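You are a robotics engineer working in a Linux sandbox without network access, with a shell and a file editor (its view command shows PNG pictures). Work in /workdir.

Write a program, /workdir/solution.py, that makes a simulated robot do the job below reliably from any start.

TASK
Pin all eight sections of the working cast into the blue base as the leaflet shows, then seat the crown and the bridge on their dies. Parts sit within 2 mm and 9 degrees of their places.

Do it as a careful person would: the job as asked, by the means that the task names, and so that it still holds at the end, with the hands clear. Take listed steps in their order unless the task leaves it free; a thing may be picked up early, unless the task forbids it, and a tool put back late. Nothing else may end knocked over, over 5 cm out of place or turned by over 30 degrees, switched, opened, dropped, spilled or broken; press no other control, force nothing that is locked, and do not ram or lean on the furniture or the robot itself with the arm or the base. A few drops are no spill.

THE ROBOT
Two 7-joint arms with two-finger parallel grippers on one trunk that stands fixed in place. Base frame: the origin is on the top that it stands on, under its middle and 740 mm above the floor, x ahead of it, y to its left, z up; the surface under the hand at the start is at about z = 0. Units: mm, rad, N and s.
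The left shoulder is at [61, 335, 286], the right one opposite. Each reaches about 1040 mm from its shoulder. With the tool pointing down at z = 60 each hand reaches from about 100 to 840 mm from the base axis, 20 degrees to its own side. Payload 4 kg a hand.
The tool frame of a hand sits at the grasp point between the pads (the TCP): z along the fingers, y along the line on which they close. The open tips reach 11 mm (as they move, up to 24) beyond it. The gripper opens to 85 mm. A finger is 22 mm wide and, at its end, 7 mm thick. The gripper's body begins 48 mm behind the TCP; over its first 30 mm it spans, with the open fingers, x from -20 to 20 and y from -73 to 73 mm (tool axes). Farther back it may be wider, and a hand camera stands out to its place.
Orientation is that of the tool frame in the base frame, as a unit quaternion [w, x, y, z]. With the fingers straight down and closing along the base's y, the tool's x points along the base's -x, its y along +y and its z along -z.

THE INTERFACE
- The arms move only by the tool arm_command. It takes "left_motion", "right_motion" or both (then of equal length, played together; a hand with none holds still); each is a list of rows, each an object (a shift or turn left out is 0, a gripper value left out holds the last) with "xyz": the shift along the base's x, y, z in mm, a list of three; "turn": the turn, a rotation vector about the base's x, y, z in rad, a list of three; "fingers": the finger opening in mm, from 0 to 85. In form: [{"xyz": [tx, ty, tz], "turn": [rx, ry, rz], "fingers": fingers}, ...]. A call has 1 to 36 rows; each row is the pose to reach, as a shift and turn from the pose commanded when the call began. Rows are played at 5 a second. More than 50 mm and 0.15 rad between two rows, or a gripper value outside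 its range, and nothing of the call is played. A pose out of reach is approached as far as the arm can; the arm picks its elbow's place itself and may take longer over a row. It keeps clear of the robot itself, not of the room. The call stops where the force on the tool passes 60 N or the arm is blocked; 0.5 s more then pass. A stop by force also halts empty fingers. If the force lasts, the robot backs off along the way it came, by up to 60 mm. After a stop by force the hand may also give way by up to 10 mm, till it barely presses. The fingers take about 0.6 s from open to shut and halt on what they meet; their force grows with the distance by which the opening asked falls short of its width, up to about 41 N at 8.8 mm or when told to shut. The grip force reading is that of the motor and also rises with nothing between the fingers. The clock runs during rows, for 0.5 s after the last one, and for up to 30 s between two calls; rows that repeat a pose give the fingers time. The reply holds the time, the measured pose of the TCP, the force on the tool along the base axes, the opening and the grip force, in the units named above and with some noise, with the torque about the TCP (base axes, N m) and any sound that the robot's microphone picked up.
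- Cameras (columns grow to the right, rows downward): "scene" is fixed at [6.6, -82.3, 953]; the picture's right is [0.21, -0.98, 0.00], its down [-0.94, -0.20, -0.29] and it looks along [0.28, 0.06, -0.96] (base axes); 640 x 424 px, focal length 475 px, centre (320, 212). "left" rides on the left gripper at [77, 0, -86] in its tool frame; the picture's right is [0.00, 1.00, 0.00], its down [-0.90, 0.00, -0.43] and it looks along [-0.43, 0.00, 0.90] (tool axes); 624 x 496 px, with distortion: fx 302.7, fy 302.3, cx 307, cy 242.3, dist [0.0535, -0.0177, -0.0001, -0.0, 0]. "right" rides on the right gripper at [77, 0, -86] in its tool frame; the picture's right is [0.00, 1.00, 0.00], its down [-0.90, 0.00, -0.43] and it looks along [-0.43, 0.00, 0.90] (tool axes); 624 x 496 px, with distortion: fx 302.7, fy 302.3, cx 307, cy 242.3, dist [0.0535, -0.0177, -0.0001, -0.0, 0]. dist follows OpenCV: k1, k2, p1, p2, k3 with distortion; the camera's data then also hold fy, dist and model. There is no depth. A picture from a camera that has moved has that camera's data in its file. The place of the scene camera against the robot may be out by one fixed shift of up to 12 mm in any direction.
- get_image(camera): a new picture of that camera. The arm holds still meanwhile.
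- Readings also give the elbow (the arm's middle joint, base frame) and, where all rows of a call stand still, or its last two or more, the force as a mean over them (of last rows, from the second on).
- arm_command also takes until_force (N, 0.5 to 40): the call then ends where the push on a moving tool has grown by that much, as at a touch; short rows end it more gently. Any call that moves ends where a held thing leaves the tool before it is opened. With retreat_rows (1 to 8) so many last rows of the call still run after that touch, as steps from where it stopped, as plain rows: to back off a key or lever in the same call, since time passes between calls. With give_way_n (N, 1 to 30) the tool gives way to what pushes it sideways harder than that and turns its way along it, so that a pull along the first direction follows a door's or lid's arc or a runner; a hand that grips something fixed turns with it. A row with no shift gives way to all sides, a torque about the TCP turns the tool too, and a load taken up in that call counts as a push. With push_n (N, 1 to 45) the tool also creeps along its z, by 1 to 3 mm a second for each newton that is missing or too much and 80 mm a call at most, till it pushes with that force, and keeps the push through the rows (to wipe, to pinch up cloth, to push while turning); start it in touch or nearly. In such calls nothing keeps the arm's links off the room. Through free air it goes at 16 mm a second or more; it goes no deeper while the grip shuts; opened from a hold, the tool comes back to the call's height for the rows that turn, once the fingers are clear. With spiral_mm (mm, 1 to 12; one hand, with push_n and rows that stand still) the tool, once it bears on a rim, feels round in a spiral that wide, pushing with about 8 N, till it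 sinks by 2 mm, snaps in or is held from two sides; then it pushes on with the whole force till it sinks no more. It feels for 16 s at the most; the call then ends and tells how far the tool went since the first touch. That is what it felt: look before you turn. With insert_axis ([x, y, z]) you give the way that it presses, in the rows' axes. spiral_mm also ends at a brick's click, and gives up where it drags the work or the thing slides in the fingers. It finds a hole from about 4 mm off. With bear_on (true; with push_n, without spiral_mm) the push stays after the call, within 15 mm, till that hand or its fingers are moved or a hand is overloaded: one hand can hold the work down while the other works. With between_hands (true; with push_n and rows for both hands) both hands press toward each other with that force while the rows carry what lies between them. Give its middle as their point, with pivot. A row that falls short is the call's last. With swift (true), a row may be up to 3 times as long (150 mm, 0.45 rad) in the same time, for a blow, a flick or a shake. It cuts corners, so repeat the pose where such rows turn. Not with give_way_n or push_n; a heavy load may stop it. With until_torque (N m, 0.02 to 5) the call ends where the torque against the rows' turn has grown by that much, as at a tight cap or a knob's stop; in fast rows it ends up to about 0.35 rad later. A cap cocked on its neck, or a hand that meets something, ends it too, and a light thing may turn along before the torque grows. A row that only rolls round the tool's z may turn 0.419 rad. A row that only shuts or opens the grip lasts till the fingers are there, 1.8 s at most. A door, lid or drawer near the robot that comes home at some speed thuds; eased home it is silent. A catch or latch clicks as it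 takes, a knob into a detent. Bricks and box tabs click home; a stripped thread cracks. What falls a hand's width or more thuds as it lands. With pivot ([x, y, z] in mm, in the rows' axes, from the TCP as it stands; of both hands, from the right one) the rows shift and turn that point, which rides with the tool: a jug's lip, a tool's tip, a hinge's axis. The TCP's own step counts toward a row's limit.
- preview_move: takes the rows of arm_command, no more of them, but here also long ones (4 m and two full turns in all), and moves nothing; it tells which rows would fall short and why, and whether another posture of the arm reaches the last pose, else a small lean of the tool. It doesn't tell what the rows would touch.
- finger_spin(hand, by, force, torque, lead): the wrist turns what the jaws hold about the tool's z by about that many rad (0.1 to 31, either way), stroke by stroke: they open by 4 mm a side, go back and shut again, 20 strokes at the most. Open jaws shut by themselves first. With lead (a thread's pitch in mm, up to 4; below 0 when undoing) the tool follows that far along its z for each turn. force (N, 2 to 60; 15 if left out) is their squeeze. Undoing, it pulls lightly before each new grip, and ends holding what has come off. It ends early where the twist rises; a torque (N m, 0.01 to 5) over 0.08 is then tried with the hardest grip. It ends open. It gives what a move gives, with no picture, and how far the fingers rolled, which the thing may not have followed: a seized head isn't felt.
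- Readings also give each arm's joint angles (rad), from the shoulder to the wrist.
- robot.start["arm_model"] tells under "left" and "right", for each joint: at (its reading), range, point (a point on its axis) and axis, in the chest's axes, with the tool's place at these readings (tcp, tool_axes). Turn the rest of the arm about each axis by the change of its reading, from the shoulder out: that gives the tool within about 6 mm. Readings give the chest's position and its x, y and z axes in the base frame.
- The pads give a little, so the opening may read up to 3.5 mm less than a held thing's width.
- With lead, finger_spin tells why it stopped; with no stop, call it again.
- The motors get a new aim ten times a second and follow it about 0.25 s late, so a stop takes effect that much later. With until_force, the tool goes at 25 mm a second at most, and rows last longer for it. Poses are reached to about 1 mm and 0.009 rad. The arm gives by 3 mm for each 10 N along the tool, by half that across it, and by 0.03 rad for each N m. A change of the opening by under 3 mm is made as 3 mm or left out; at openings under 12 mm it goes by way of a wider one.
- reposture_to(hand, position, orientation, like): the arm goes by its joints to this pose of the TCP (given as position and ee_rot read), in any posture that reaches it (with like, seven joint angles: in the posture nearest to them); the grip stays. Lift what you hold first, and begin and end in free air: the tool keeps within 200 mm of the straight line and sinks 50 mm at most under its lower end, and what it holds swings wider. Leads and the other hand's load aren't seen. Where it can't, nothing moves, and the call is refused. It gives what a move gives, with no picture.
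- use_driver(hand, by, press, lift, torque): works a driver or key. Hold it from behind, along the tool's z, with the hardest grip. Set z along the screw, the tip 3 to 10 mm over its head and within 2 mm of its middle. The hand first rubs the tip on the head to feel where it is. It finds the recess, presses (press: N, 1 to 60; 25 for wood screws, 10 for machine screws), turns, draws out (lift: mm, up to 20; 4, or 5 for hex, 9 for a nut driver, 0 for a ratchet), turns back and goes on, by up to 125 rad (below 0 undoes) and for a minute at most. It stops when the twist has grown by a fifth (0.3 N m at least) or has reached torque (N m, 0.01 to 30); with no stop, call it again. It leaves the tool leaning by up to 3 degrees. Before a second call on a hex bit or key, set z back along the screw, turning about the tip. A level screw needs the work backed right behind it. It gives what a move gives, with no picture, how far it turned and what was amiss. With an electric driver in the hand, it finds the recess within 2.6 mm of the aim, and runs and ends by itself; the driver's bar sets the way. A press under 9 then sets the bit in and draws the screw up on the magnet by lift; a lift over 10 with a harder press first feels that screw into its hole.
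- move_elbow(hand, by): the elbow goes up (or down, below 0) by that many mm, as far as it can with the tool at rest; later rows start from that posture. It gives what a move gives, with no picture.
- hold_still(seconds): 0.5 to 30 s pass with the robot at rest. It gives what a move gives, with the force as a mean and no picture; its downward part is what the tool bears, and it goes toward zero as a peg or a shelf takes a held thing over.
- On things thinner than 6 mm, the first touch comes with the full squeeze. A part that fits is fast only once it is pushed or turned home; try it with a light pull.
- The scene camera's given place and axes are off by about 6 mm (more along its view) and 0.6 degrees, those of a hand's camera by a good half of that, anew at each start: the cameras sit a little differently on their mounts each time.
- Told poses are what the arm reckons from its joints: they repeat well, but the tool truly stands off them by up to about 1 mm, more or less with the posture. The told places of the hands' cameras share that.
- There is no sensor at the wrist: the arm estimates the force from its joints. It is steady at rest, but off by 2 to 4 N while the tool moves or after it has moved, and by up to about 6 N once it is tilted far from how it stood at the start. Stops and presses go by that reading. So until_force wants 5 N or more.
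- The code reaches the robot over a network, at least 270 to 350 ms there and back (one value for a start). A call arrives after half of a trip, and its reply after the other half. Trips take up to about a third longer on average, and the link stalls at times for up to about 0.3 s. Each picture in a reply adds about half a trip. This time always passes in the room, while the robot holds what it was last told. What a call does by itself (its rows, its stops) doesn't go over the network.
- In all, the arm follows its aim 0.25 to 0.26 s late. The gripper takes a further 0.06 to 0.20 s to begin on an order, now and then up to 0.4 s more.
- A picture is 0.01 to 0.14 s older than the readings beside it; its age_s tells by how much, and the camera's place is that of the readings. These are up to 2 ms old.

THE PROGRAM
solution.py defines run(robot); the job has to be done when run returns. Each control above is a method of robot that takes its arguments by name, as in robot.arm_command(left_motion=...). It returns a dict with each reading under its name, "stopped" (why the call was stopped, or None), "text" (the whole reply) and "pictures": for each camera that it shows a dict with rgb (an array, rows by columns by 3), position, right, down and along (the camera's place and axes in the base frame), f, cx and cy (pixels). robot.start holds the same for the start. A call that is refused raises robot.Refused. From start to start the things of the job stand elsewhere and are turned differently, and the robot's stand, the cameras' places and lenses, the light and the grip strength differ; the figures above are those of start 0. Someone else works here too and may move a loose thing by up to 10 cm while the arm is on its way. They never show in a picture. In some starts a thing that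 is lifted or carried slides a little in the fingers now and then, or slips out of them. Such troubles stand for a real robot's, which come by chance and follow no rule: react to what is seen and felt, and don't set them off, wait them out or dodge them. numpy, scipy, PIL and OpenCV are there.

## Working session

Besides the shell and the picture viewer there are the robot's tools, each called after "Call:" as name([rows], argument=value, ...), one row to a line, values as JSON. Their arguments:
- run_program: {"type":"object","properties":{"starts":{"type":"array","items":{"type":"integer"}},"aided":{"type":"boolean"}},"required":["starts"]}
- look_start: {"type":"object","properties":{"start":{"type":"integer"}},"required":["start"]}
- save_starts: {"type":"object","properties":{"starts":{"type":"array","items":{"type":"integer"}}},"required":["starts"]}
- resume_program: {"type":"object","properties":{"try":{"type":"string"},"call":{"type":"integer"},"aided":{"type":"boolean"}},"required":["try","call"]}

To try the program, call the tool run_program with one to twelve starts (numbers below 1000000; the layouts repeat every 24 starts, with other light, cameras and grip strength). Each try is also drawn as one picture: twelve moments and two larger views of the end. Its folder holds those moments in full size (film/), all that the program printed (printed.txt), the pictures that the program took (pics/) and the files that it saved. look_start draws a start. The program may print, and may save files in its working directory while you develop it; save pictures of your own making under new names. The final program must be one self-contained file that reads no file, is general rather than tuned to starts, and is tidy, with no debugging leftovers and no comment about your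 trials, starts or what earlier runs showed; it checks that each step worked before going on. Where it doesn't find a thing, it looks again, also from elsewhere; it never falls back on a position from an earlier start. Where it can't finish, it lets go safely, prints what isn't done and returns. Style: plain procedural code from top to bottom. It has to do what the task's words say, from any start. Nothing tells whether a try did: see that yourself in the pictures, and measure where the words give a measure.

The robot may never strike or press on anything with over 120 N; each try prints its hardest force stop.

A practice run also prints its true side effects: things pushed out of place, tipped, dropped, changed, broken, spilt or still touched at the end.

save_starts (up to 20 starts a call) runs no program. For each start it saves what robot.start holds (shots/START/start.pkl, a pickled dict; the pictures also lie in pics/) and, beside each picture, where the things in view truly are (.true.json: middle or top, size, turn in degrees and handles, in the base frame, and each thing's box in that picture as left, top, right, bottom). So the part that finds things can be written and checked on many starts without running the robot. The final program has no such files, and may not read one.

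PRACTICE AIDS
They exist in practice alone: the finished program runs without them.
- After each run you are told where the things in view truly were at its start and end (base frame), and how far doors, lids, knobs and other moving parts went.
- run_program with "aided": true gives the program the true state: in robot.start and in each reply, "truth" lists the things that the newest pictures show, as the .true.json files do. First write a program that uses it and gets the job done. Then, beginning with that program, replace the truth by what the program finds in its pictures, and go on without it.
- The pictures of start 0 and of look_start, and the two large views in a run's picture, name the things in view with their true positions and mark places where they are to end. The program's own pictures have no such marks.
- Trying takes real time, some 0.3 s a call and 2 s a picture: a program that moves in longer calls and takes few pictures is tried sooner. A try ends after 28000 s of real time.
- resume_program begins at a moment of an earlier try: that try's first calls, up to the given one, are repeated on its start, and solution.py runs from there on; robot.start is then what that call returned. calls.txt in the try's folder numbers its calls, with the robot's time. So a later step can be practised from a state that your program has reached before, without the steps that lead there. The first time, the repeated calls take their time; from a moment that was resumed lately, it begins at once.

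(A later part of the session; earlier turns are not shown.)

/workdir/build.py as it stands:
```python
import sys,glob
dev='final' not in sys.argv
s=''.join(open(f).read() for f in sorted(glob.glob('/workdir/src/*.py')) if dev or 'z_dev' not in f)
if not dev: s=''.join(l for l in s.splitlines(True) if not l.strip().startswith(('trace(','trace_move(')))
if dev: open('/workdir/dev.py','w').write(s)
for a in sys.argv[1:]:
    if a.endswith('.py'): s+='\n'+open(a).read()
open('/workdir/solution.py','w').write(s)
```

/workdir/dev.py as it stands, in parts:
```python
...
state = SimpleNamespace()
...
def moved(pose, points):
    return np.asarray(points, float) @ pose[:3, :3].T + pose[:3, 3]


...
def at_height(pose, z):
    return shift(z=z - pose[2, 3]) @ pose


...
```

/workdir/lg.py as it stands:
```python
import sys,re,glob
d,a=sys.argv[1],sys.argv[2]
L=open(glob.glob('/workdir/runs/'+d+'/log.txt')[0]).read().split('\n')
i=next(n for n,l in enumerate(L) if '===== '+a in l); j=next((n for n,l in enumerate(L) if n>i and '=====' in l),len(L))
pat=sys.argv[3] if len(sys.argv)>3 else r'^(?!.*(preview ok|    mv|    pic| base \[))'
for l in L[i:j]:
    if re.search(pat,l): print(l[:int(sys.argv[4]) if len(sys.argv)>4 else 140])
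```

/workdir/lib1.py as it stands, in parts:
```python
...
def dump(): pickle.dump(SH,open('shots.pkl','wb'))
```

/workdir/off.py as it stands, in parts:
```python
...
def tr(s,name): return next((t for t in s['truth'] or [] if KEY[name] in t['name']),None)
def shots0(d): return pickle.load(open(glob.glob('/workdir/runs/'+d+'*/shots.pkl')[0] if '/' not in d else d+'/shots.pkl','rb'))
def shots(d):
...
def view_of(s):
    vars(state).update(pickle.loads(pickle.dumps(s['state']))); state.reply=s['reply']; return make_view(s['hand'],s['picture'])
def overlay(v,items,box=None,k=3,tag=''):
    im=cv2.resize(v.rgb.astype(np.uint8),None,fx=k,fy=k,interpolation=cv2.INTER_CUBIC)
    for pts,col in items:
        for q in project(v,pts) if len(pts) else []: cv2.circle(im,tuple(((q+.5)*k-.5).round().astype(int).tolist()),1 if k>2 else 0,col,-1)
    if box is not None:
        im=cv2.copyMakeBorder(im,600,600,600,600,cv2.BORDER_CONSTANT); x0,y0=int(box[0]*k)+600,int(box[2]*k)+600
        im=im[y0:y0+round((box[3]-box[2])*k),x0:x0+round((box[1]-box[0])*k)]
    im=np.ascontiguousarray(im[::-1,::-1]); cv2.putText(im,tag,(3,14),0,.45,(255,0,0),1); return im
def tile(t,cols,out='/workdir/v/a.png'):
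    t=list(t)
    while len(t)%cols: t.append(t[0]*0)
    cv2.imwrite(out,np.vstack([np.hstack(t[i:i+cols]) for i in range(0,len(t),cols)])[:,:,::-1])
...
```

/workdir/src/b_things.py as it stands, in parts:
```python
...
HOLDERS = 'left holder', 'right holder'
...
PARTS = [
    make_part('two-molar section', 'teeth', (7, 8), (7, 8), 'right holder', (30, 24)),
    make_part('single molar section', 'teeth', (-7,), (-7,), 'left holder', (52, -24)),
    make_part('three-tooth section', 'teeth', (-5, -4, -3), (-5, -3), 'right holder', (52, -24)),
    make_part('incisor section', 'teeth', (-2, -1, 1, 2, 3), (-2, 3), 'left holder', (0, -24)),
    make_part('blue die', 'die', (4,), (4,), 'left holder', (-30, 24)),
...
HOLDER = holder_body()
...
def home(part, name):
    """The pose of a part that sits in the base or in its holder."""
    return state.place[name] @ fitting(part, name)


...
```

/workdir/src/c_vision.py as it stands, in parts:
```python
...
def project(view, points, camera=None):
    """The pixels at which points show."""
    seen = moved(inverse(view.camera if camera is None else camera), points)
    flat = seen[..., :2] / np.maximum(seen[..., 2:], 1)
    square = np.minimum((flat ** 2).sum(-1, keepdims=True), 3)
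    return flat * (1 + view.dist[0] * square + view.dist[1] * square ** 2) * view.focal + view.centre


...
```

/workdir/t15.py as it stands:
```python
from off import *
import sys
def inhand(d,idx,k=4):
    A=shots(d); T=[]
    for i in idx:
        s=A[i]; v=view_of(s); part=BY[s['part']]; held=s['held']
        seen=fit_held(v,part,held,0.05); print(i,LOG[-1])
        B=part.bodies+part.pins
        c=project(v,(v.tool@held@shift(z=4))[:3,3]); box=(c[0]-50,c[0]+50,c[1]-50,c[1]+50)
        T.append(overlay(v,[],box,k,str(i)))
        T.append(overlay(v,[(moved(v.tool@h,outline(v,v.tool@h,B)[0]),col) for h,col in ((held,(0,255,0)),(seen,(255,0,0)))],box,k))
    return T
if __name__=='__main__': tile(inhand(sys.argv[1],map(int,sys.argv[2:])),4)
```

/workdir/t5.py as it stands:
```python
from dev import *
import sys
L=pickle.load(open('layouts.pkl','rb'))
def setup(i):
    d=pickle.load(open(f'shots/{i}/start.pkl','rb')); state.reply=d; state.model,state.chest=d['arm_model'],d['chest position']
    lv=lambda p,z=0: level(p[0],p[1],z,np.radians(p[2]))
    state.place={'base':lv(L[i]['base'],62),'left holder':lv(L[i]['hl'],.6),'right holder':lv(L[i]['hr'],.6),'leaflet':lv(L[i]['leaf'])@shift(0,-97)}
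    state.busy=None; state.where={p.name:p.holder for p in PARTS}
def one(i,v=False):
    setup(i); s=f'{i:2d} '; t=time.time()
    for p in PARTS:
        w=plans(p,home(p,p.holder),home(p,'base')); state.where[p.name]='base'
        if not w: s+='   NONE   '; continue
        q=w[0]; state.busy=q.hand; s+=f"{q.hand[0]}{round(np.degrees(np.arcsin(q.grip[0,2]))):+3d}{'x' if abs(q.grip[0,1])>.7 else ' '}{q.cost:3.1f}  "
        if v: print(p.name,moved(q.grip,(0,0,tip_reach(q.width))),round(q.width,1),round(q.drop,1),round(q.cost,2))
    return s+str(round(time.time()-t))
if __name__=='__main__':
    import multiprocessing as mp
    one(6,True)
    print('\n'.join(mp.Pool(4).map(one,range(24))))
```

```bash
cd /workdir && grep -v "preview ok\|pic" runs/024_start25/log.txt | tail -48 | cut -c1-170 | grep -v "^right_\|^left_\|^clock"; python -c "
import numpy as np
np.set_printoptions(precision=2,suppress=True)
R=np.load('runs/024_start25/R.npy')
for c in (0,1,.7):
    r=R[R[:,0]==c]; print(c,len(r),[round(float(np.sqrt((r[:,k:k+2]**2).mean())),2) for k in (1,3,5,7)], np.corrcoef(r[:,3:5].ravel(),r[:,5:7].ravel())[0,1].round(2),np.corrcoef(r[:,5:7].ravel(),r[:,7:9].ravel())[0,1].round(2))
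"
```

```text
 593.9     mv r [168.    2.2 134.2] [ 0.8  0.3 -2.5] F [0.7, -0.8, -0.3] gap 0.0 34.3  
 595.5     mv r [167.8   2.2 134.1] [-0.2  0.  -0.1] F [0.6, -0.8, -0.3] gap 70.1 0.1  
 595.5 locate right holder [-0.23  0.47  0.  ] -0.04 0.75 0.75
 595.5 DRAG 8 (30, 0) [0.49 0.18] -0.03680071999390916
 598.8     mv r [137.4   2.  137.4] [-0.6 -0.1  0.4] F [2.0, -1.0, -0.6] gap 70.4 0.0  
 598.8 locate right holder [-0.16 -0.39  0.  ] -0.08 0.73 0.74
 601.7     mv r [137.5   1.9 137.2] [-0.3 -0.1  0.1] F [2.1, -1.0, -0.6] gap 0.0 33.0  
 604.1     mv r [137.1   1.4  82.6] [-0.5 -0.8  0.6] F [0.2, -1.1, 0.0] gap 0.0 33.3  
 609.6     mv r [137.4   2.3  41.9] [-0.2  0.1  2.9] F [0.5, -0.6, 0.8] gap 0.0 32.9 TOUCH 
 609.6 left 2.8999830571129124
 612.5     mv r [123.8  18.2  42. ] [ 6.2 -4.   0.1] F [9.4, -10.5, 20.5] gap 0.0 33.1  
 612.5 clock: 612.5
 614.1     mv r [117.5  22.  129.1] [-6.3  3.8 -7.9] F [1.1, -0.8, 0.2] gap 0.0 32.8  
 615.9     mv r [117.4  22.  128.9] [-0.1  0.  -0.2] F [1.1, -0.8, 0.1] gap 70.1 0.1  
 615.9 locate right holder [-0.05  0.47  0.  ] -0.01 0.73 0.73
 615.9 DRAG 20 (-20, 20) [0.48 0.01] -0.010718936696534872
 619.3     mv r [138.6   2.5 136.8] [ 0.5  0.3 -0.2] F [1.2, -0.1, 0.7] gap 70.1 0.1  
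 619.3 locate right holder [ 0.28 -0.07  0.  ] 0.03 0.75 0.75
 622.0     mv r [138.6   2.5 136.7] [ 0.4  0.2 -0.2] F [1.2, -0.1, 0.7] gap 0.0 33.8  
 624.5     mv r [137.6   1.9  82.2] [-0.4 -0.1  0.2] F [2.0, -1.8, 0.2] gap 0.0 33.8  
 630.1     mv r [137.9   2.4  41.7] [-0.1  0.4  2.7] F [0.0, 0.1, 1.0] gap 0.0 34.8 TOUCH 
 630.1 left 2.6999744435421817
 632.8     mv r [138.3 -18.9  41.7] [0.3 4.1 0. ] F [-0.1, 4.8, 12.7] gap 0.0 34.9  
 632.8 clock: 632.8
 634.5     mv r [138.3 -23.1 131.9] [ 0.  -4.2 -4.8] F [-1.1, -1.0, -0.7] gap 0.0 33.8  
 636.2     mv r [138.1 -23.  131.8] [-0.2  0.1 -0.1] F [-1.5, -1.0, -0.9] gap 70.4 0.1  
 636.2 locate right holder [13.23  1.32 -0.  ] -1.06 0.25 0.76
 636.2 DRAG 12 (0, -25) [ -0.04 -13.3 ] -1.0611241810176586
 636.2 cpu 10
0 12 [0.34, 0.24, 0.26, 0.37] 0.13 0.33
1 12 [0.27, 0.28, 0.35, 0.36] -0.54 0.51
0.7 12 [0.31, 0.29, 0.28, 0.33] -0.21 0.3
```

```bash
cd /workdir && python build.py && cat > t18.py <<'E'
from t5 import *
from off import tile
T=[]
for i in range(24):
    setup(i); im=np.full((260,330,3),255,np.uint8); k=0.55
    b=state.place['base'][:2,3]; c=np.array([190,b[1]])
    px=lambda p:np.int32(np.c_[165-(np.atleast_2d(p)[:,1]-c[1])*k,130-(np.atleast_2d(p)[:,0]-c[0])*k])
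    for n in HOLDERS: cv2.polylines(im,[cv2.convexHull(px(moved(state.place[n],HOLDER)))],1,(0,0,0))
    cv2.circle(im,tuple(px(b)[0].tolist()),int(56*k),(0,100,255))
    for p in PARTS: cv2.fillConvexPoly(im,cv2.convexHull(px(moved(home(p,p.holder),p.skin))),(200,150,0))
    for (x,y,r) in (0,0,40),(60,330,55),(60,-330,55): cv2.circle(im,tuple(px([x,y])[0].tolist()),int(r*k),(120,120,120),-1)
    cv2.polylines(im,[px(moved(state.place['leaflet'],[(-210,0,0),(210,0,0)]))],0,(255,0,0))
    cv2.putText(im,str(i),(3,14),0,.5,(255,0,0)); cv2.rectangle(im,(0,0),(329,259),(200,200,200)); T.append(im)
tile(T,5)
E
python t18.py
```

```text
(no output)
```

View /workdir/v/a.png

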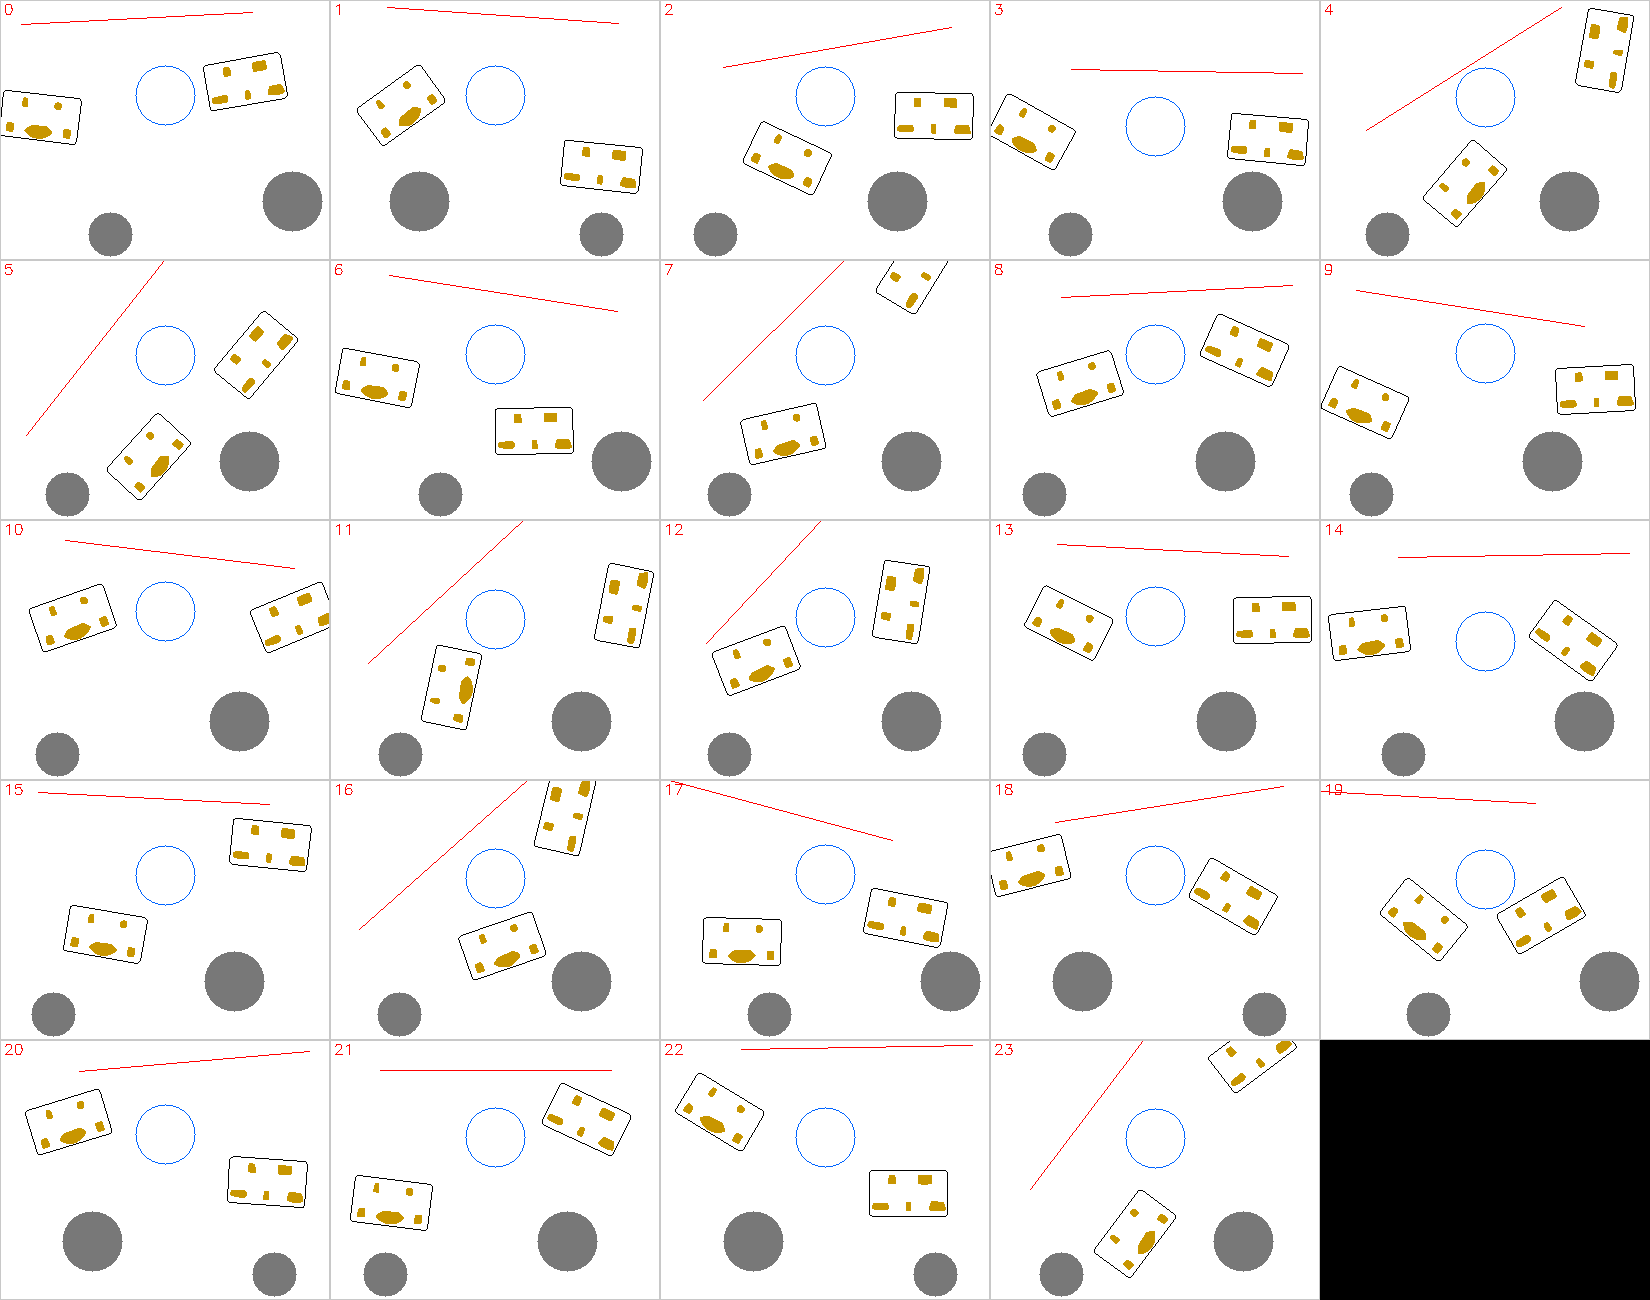

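```bash
cd /workdir && cat exp/drop.py | head -60; python - <<'E'
from off import *
T=[]
for d in ('018_start0','018_start32','018_start20','018_start39','019_start32'):
    A=shots0(d); print(d,len(A),A[-1].keys())
    print([(i,s.get('tag')) for i,s in enumerate(A) if s.get('tag')][:12])
E
```

```text
KEY={'two-molar section':'two-molar','single molar section':'single molar','three-tooth section':'three-tooth','incisor section':'incisor','blue die':'blue-tipped','toothless section':'toothless','green die':'green-tipped','red die':'red-tipped','bridge':'bridge','crown':'crown'}
def view_pose(target, yaw, tilt, z):
    R = turn(z=yaw) @ DOWN @ turn(y=tilt)
    pose = shift(0, 0, z) @ R
    cam = moved(pose, (77, 0, -86)); axis = R[:3, :3] @ (-0.33, 0, 0.94)
    hit = cam + axis * (target[2] - cam[2]) / axis[2]
    return shift(target[0] - hit[0], target[1] - hit[1], 0) @ pose
def _run(robot):
    begin(robot)
    rng = np.random.default_rng(int(abs(robot.start['left_position'][0]) * 10))
    hand = state.busy = 'left'
    calibrate(hand)
    for k in rng.permutation(10):
        part = PARTS[k]
        for cost, h, grip in [p for p in plans(part) if p[1] == hand][:2]:
            held = pick(part, hand, grip)
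            if held is None: continue
            a, b = state.aim[hand], state.place['base'] @ part.seat @ grip
            path = route(hand, a, b)[1][:-1]
            path = [at_height(p, 134) for p in path]
            fine = [p for x, y in zip(path, path[1:]) for p in steps_to(x, y, 10)]
            move(hand, fine[:1 + rng.integers(len(fine))])
            fingers(hand, 40)
            here = state.aim[hand]
            c = here[:3, 3] * (1, 1, 0)
            for z in 230,:
                travel(hand, view_pose(c, heading(here) - np.pi / 2, 0.1, z), gap=85); look(hand); SHOTS[-1]['tag'] = 'far', part.name
            t = next((t for t in SHOTS[-1]['truth'] if KEY[part.name] in t['name']), None)
            trace('FELL', part.name, c.round(), t)
            if t:
                poses = [view_pose(t['centre'], y, -0.15, max(t['centre'][2] + 55, 108)) for y in np.radians(np.arange(0, 360, 20))]
                poses = sorted((p for p in poses if strain(hand, [p]) < 0.6), key=lambda p: solve_arm(hand, p)[6])
                for n in np.linspace(0, len(poses) - 1, 3).round().astype(int) if poses else []:
                    if travel(hand, poses[n], gap=85): look(hand); SHOTS[-1]['tag'] = 'near', part.name
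            break
018_start0 86 dict_keys(['hand', 'picture', 'reply', 'truth', 'by', 'part', 'held', 'state', 'tag'])
[(13, ('far', 'toothless section')), (14, ('near', 'toothless section')), (15, ('near', 'toothless section')), (16, ('near', 'toothless section')), (21, ('far', 'green die')), (22, ('near', 'green die')), (23, ('near', 'green die')), (24, ('near', 'green die')), (29, ('far', 'three-tooth section')), (34, ('far', 'bridge')), (35, ('near', 'bridge')), (36, ('near', 'bridge'))]
018_start32 46 dict_keys(['hand', 'picture', 'reply', 'truth', 'by', 'part', 'held', 'state', 'tag'])
[(13, ('far', 'crown')), (14, ('near', 'crown')), (15, ('near', 'crown')), (16, ('near', 'crown')), (21, ('far', 'two-molar section')), (26, ('far', 'blue die')), (27, ('near', 'blue die')), (28, ('near', 'blue die')), (29, ('near', 'blue die')), (34, ('far', 'green die')), (35, ('near', 'green die')), (36, ('near', 'green die'))]
018_start20 70 dict_keys(['hand', 'picture', 'reply', 'truth', 'by', 'part', 'held', 'state', 'tag'])
[(14, ('far', 'blue die')), (15, ('near', 'blue die')), (16, ('near', 'blue die')), (17, ('near', 'blue die')), (22, ('far', 'toothless section')), (23, ('near', 'toothless section')), (24, ('near', 'toothless section')), (25, ('near', 'toothless section')), (30, ('far', 'crown')), (31, ('near', 'crown')), (32, ('near', 'crown')), (33, ('near', 'crown'))]
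018_start39 68 dict_keys(['hand', 'picture', 'reply', 'truth', 'by', 'part', 'held', 'state', 'tag'])
[(13, ('far', 'three-tooth section')), (18, ('far', 'crown')), (19, ('near', 'crown')), (20, ('near', 'crown')), (21, ('near', 'crown')), (26, ('far', 'incisor section')), (27, ('near', 'incisor section')), (28, ('near', 'incisor section')), (29, ('near', 'incisor section')), (34, ('far', 'bridge')), (35, ('near', 'bridge')), (36, ('near', 'bridge'))]
019_start32 4 dict_keys(['hand', 'picture', 'reply', 'truth', 'by', 'part', 'held', 'state', 'tag'])
[(0, 'base'), (1, 'base'), (2, 'base'), (3, 'base')]
```

```bash
cd /workdir && cat > falls.py <<'E'
from off import *
def load_falls():
    F=[]
    for d in ('018_start0','018_start32','018_start20','018_start39'):
        A=shots(d); cur=None; gone=[]
        for s in A:
            if not s.get('tag'): continue
            st=s['state']; name=s['tag'][1]
            if 'where' not in st:
                st['where']={p.name:(None if p.name in st['taken'] else p.holder) for p in PARTS}
                for n in HOLDERS: st['place'][n]=at_height(st['place'][n],0)
            if s['tag'][0]=='far': cur=dict(d=d,name=name,far=s,near=[],truth=tr(s,name)); F.append(cur)
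            else: cur['near'].append(s); cur['truth']=tr(s,name) or cur['truth']
    return [f for f in F if f['truth'] and f['near']]
if __name__=='__main__':
    F=load_falls(); pickle.dump(F,open('falls.pkl','wb')); T=[]
    for k,f in enumerate(F):
        t=f['truth']; print(k,f['d'][9:],f['name'],t['centre'],t['tilt'],t['yaw'],t['foot_top_z'],len(f['near']))
        for s in f['near'][:3:2]:
            v=view_of(s); c=project(v,t['centre']); T.append(overlay(v,[],(c[0]-45,c[0]+45,c[1]-45,c[1]+45),2,f"{k} {f['name'][:6]}"))
    tile(T,10)
E
python falls.py
```

```text
0 0 toothless section [186.0, -249.0, 7.0] 90 -71.0 [0.0, 15.0] 3
1 0 green die [207.0, -9.0, 6.0] 90 83.0 [-1.0, 12.0] 3
2 0 bridge [250.0, -164.0, 4.0] 176 -177.0 [-1.0, 10.0] 3
3 0 incisor section [93.0, 43.0, 11.0] 104 119.0 [-7.0, 28.0] 3
4 0 red die [245.0, -134.0, 70.0] 115 145.0 [57.0, 84.0] 3
5 0 crown [342.0, -109.0, 4.0] 180 -55.0 [0.0, 8.0] 3
6 0 two-molar section [258.0, -255.0, 26.0] 101 180.0 [16.0, 36.0] 3
7 0 single molar section [215.0, 35.0, 8.0] 101 98.0 [-2.0, 18.0] 3
8 0 blue die [105.0, -201.0, 4.0] 90 -88.0 [-1.0, 9.0] 2
9 32 crown [239.0, -113.0, 22.0] 0 -103.0 [18.0, 26.0] 3
10 32 blue die [249.0, -208.0, 69.0] 90 -44.0 [62.0, 77.0] 3
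11 32 green die [219.0, -146.0, 5.0] 90 -44.0 [-1.0, 12.0] 3
12 32 incisor section [92.0, -75.0, 10.0] 109 -160.0 [-8.0, 28.0] 3
13 20 blue die [285.0, 396.0, 22.0] 90 44.0 [17.0, 27.0] 3
14 20 toothless section [179.0, 51.0, 25.0] 90 -164.0 [18.0, 33.0] 3
15 20 crown [286.0, 307.0, 22.0] 0 -100.0 [18.0, 26.0] 3
16 20 three-tooth section [238.0, 109.0, 12.0] 90 43.0 [-4.0, 28.0] 3
17 20 two-molar section [204.0, 19.0, 35.0] 0 -76.0 [18.0, 52.0] 3
18 20 bridge [289.0, 118.0, 4.0] 0 119.0 [0.0, 9.0] 3
19 20 incisor section [251.0, 365.0, 26.0] 0 -76.0 [7.0, 44.0] 3
20 39 crown [187.0, -150.0, 4.0] 0 152.0 [0.0, 8.0] 3
21 39 incisor section [137.0, -202.0, 11.0] 104 12.0 [-7.0, 28.0] 3
22 39 bridge [208.0, -257.0, 4.0] 176 114.0 [-1.0, 10.0] 2
23 39 blue die [190.0, -173.0, 4.0] 90 -180.0 [-1.0, 9.0] 3
24 39 toothless section [225.0, -261.0, 4.0] 90 -177.0 [-1.0, 9.0] 2
25 39 two-molar section [334.0, -238.0, 7.0] 90 114.0 [0.0, 15.0] 3
26 39 red die [259.0, -212.0, 69.0] 90 -176.0 [62.0, 77.0] 3
```

View /workdir/v/a.png

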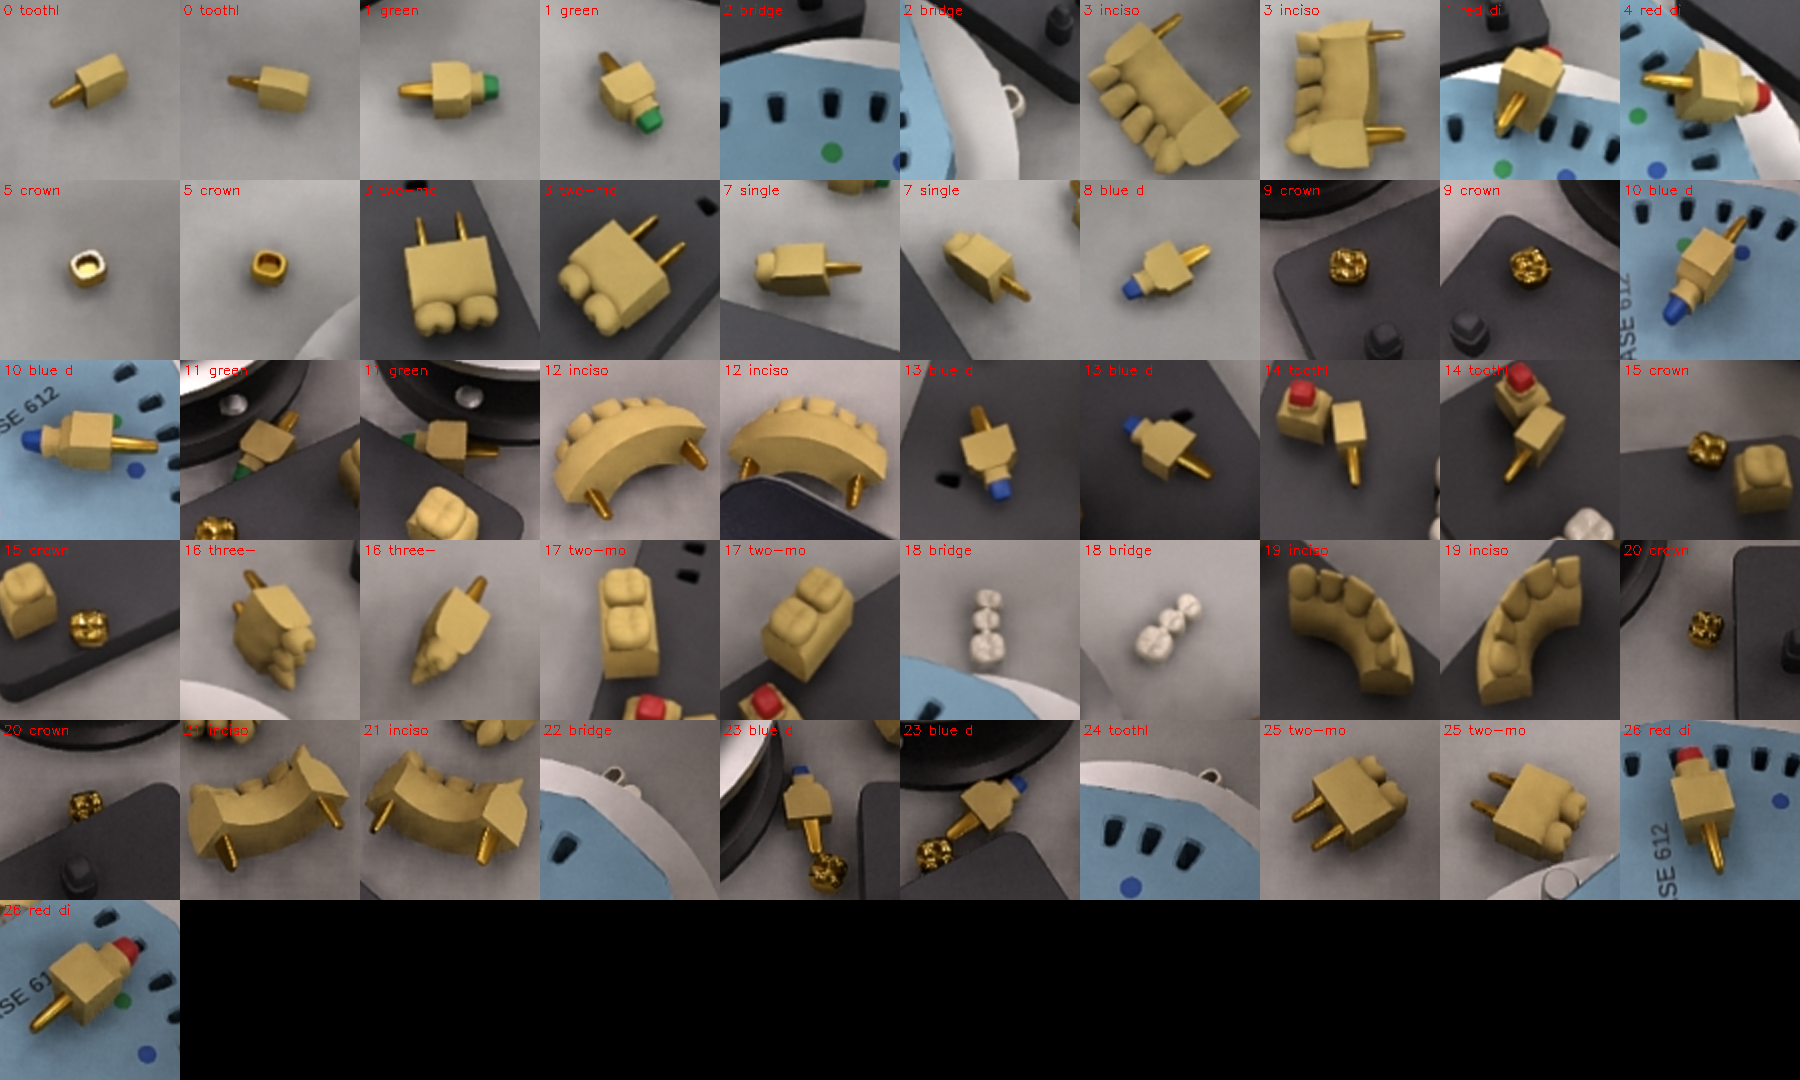

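```bash
cd /workdir && python lg.py 023_start30 three 'pic|LEFT|plan' | head -12;  python lg.py 023_start30 three 'pic|LEFT|plan|held|STILL' | tail -14; python - <<'E'
from t15 import *
A=shots('023_start30')
idx=[i for i,s in enumerate(A) if s['part']=='three-tooth section' and s['by']=='show_held']
for i in idx: print(i,tr(A[i],'three-tooth section'))
tile(inhand('023_start30',[idx[0],idx[3]]),4)
E
```

```text
 220.0 plan 3.85 left [ 0.85 -0.02  0.53] [-13.02   0.12  28.08] 15.9 0.0
 226.8     pic 24
 233.7     pic 25
 247.4     pic 26
 249.7     pic 27
 256.1 LEFT three-tooth section (0, 0) 13.1 [ 0.26  0.65 13.12]
 260.6     pic 28
 262.7     pic 29
 269.4 LEFT three-tooth section (0.7, 0) 11.2 [ 0.17 -0.92 11.2 ]
 273.7     pic 30
 275.9     pic 31
 282.1 LEFT three-tooth section (-0.7, 0) 12.7 [ 0.1   0.15 12.71]
 351.2 STILL HOLDING
 354.9     pic 42
 354.9 held [-0.55  0.02  0.01] [ 0.   0.1 -0. ] 0.33 0.26
 357.3     pic 43
 365.2 LEFT three-tooth section (0, 0) 6.5 [-0.28 -0.26  6.55]
 371.4     pic 44
 371.4 plan 3.85 left [ 0.85 -0.02  0.53] [-13.02   0.12  28.08] 15.9 0.0
 376.4     pic 45
 383.2     pic 46
 397.4     pic 47
 397.4 held [-0.13  0.01  0.  ] [ 0.    0.07 -0.01] 0.37 0.23
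 399.6     pic 48
 406.8 LEFT three-tooth section (0, 0) 8.7 [ 0.11 -0.23  8.67]
 412.9     pic 49
26 {'name': 'three-tooth section', 'centre': [252.0, -103.0, 111.0], 'size': [28.0, 16.0, 37.0], 'yaw': -142.0, 'tilt': 5, 'foot_top_z': [91.0, 130.0]}
28 {'name': 'three-tooth section', 'centre': [253.0, -103.0, 112.0], 'size': [28.0, 16.0, 37.0], 'yaw': -142.0, 'tilt': 1, 'foot_top_z': [93.0, 130.0]}
30 {'name': 'three-tooth section', 'centre': [252.0, -103.0, 112.0], 'size': [28.0, 16.0, 37.0], 'yaw': -142.0, 'tilt': 0, 'foot_top_z': [93.0, 131.0]}
32 {'name': 'three-tooth section', 'centre': [252.0, -103.0, 112.0], 'size': [28.0, 16.0, 37.0], 'yaw': -142.0, 'tilt': 0, 'foot_top_z': [94.0, 131.0]}
34 {'name': 'three-tooth section', 'centre': [252.0, -103.0, 112.0], 'size': [28.0, 16.0, 37.0], 'yaw': -142.0, 'tilt': 2, 'foot_top_z': [93.0, 131.0]}
36 {'name': 'three-tooth section', 'centre': [252.0, -103.0, 112.0], 'size': [28.0, 16.0, 37.0], 'yaw': -142.0, 'tilt': 2, 'foot_top_z': [93.0, 131.0]}
38 {'name': 'three-tooth section', 'centre': [252.0, -103.0, 112.0], 'size': [28.0, 16.0, 37.0], 'yaw': -142.0, 'tilt': 1, 'foot_top_z': [93.0, 131.0]}
40 {'name': 'three-tooth section', 'centre': [252.0, -103.0, 113.0], 'size': [28.0, 16.0, 37.0], 'yaw': -142.0, 'tilt': 2, 'foot_top_z': [94.0, 132.0]}
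42 {'name': 'three-tooth section', 'centre': [93.0, -224.0, 69.0], 'size': [28.0, 16.0, 37.0], 'yaw': -81.0, 'tilt': 3, 'foot_top_z': [50.0, 88.0]}
47 {'name': 'three-tooth section', 'centre': [252.0, -103.0, 113.0], 'size': [28.0, 16.0, 37.0], 'yaw': -144.0, 'tilt': 1, 'foot_top_z': [94.0, 131.0]}
26  247.4 held [0.46 0.03 0.01] [ 0.    0.23 -0.05] 0.43 0.35
32  286.5 held [-0.08  0.02  0.01] [ 0.    0.12 -0.02] 0.39 0.25
```

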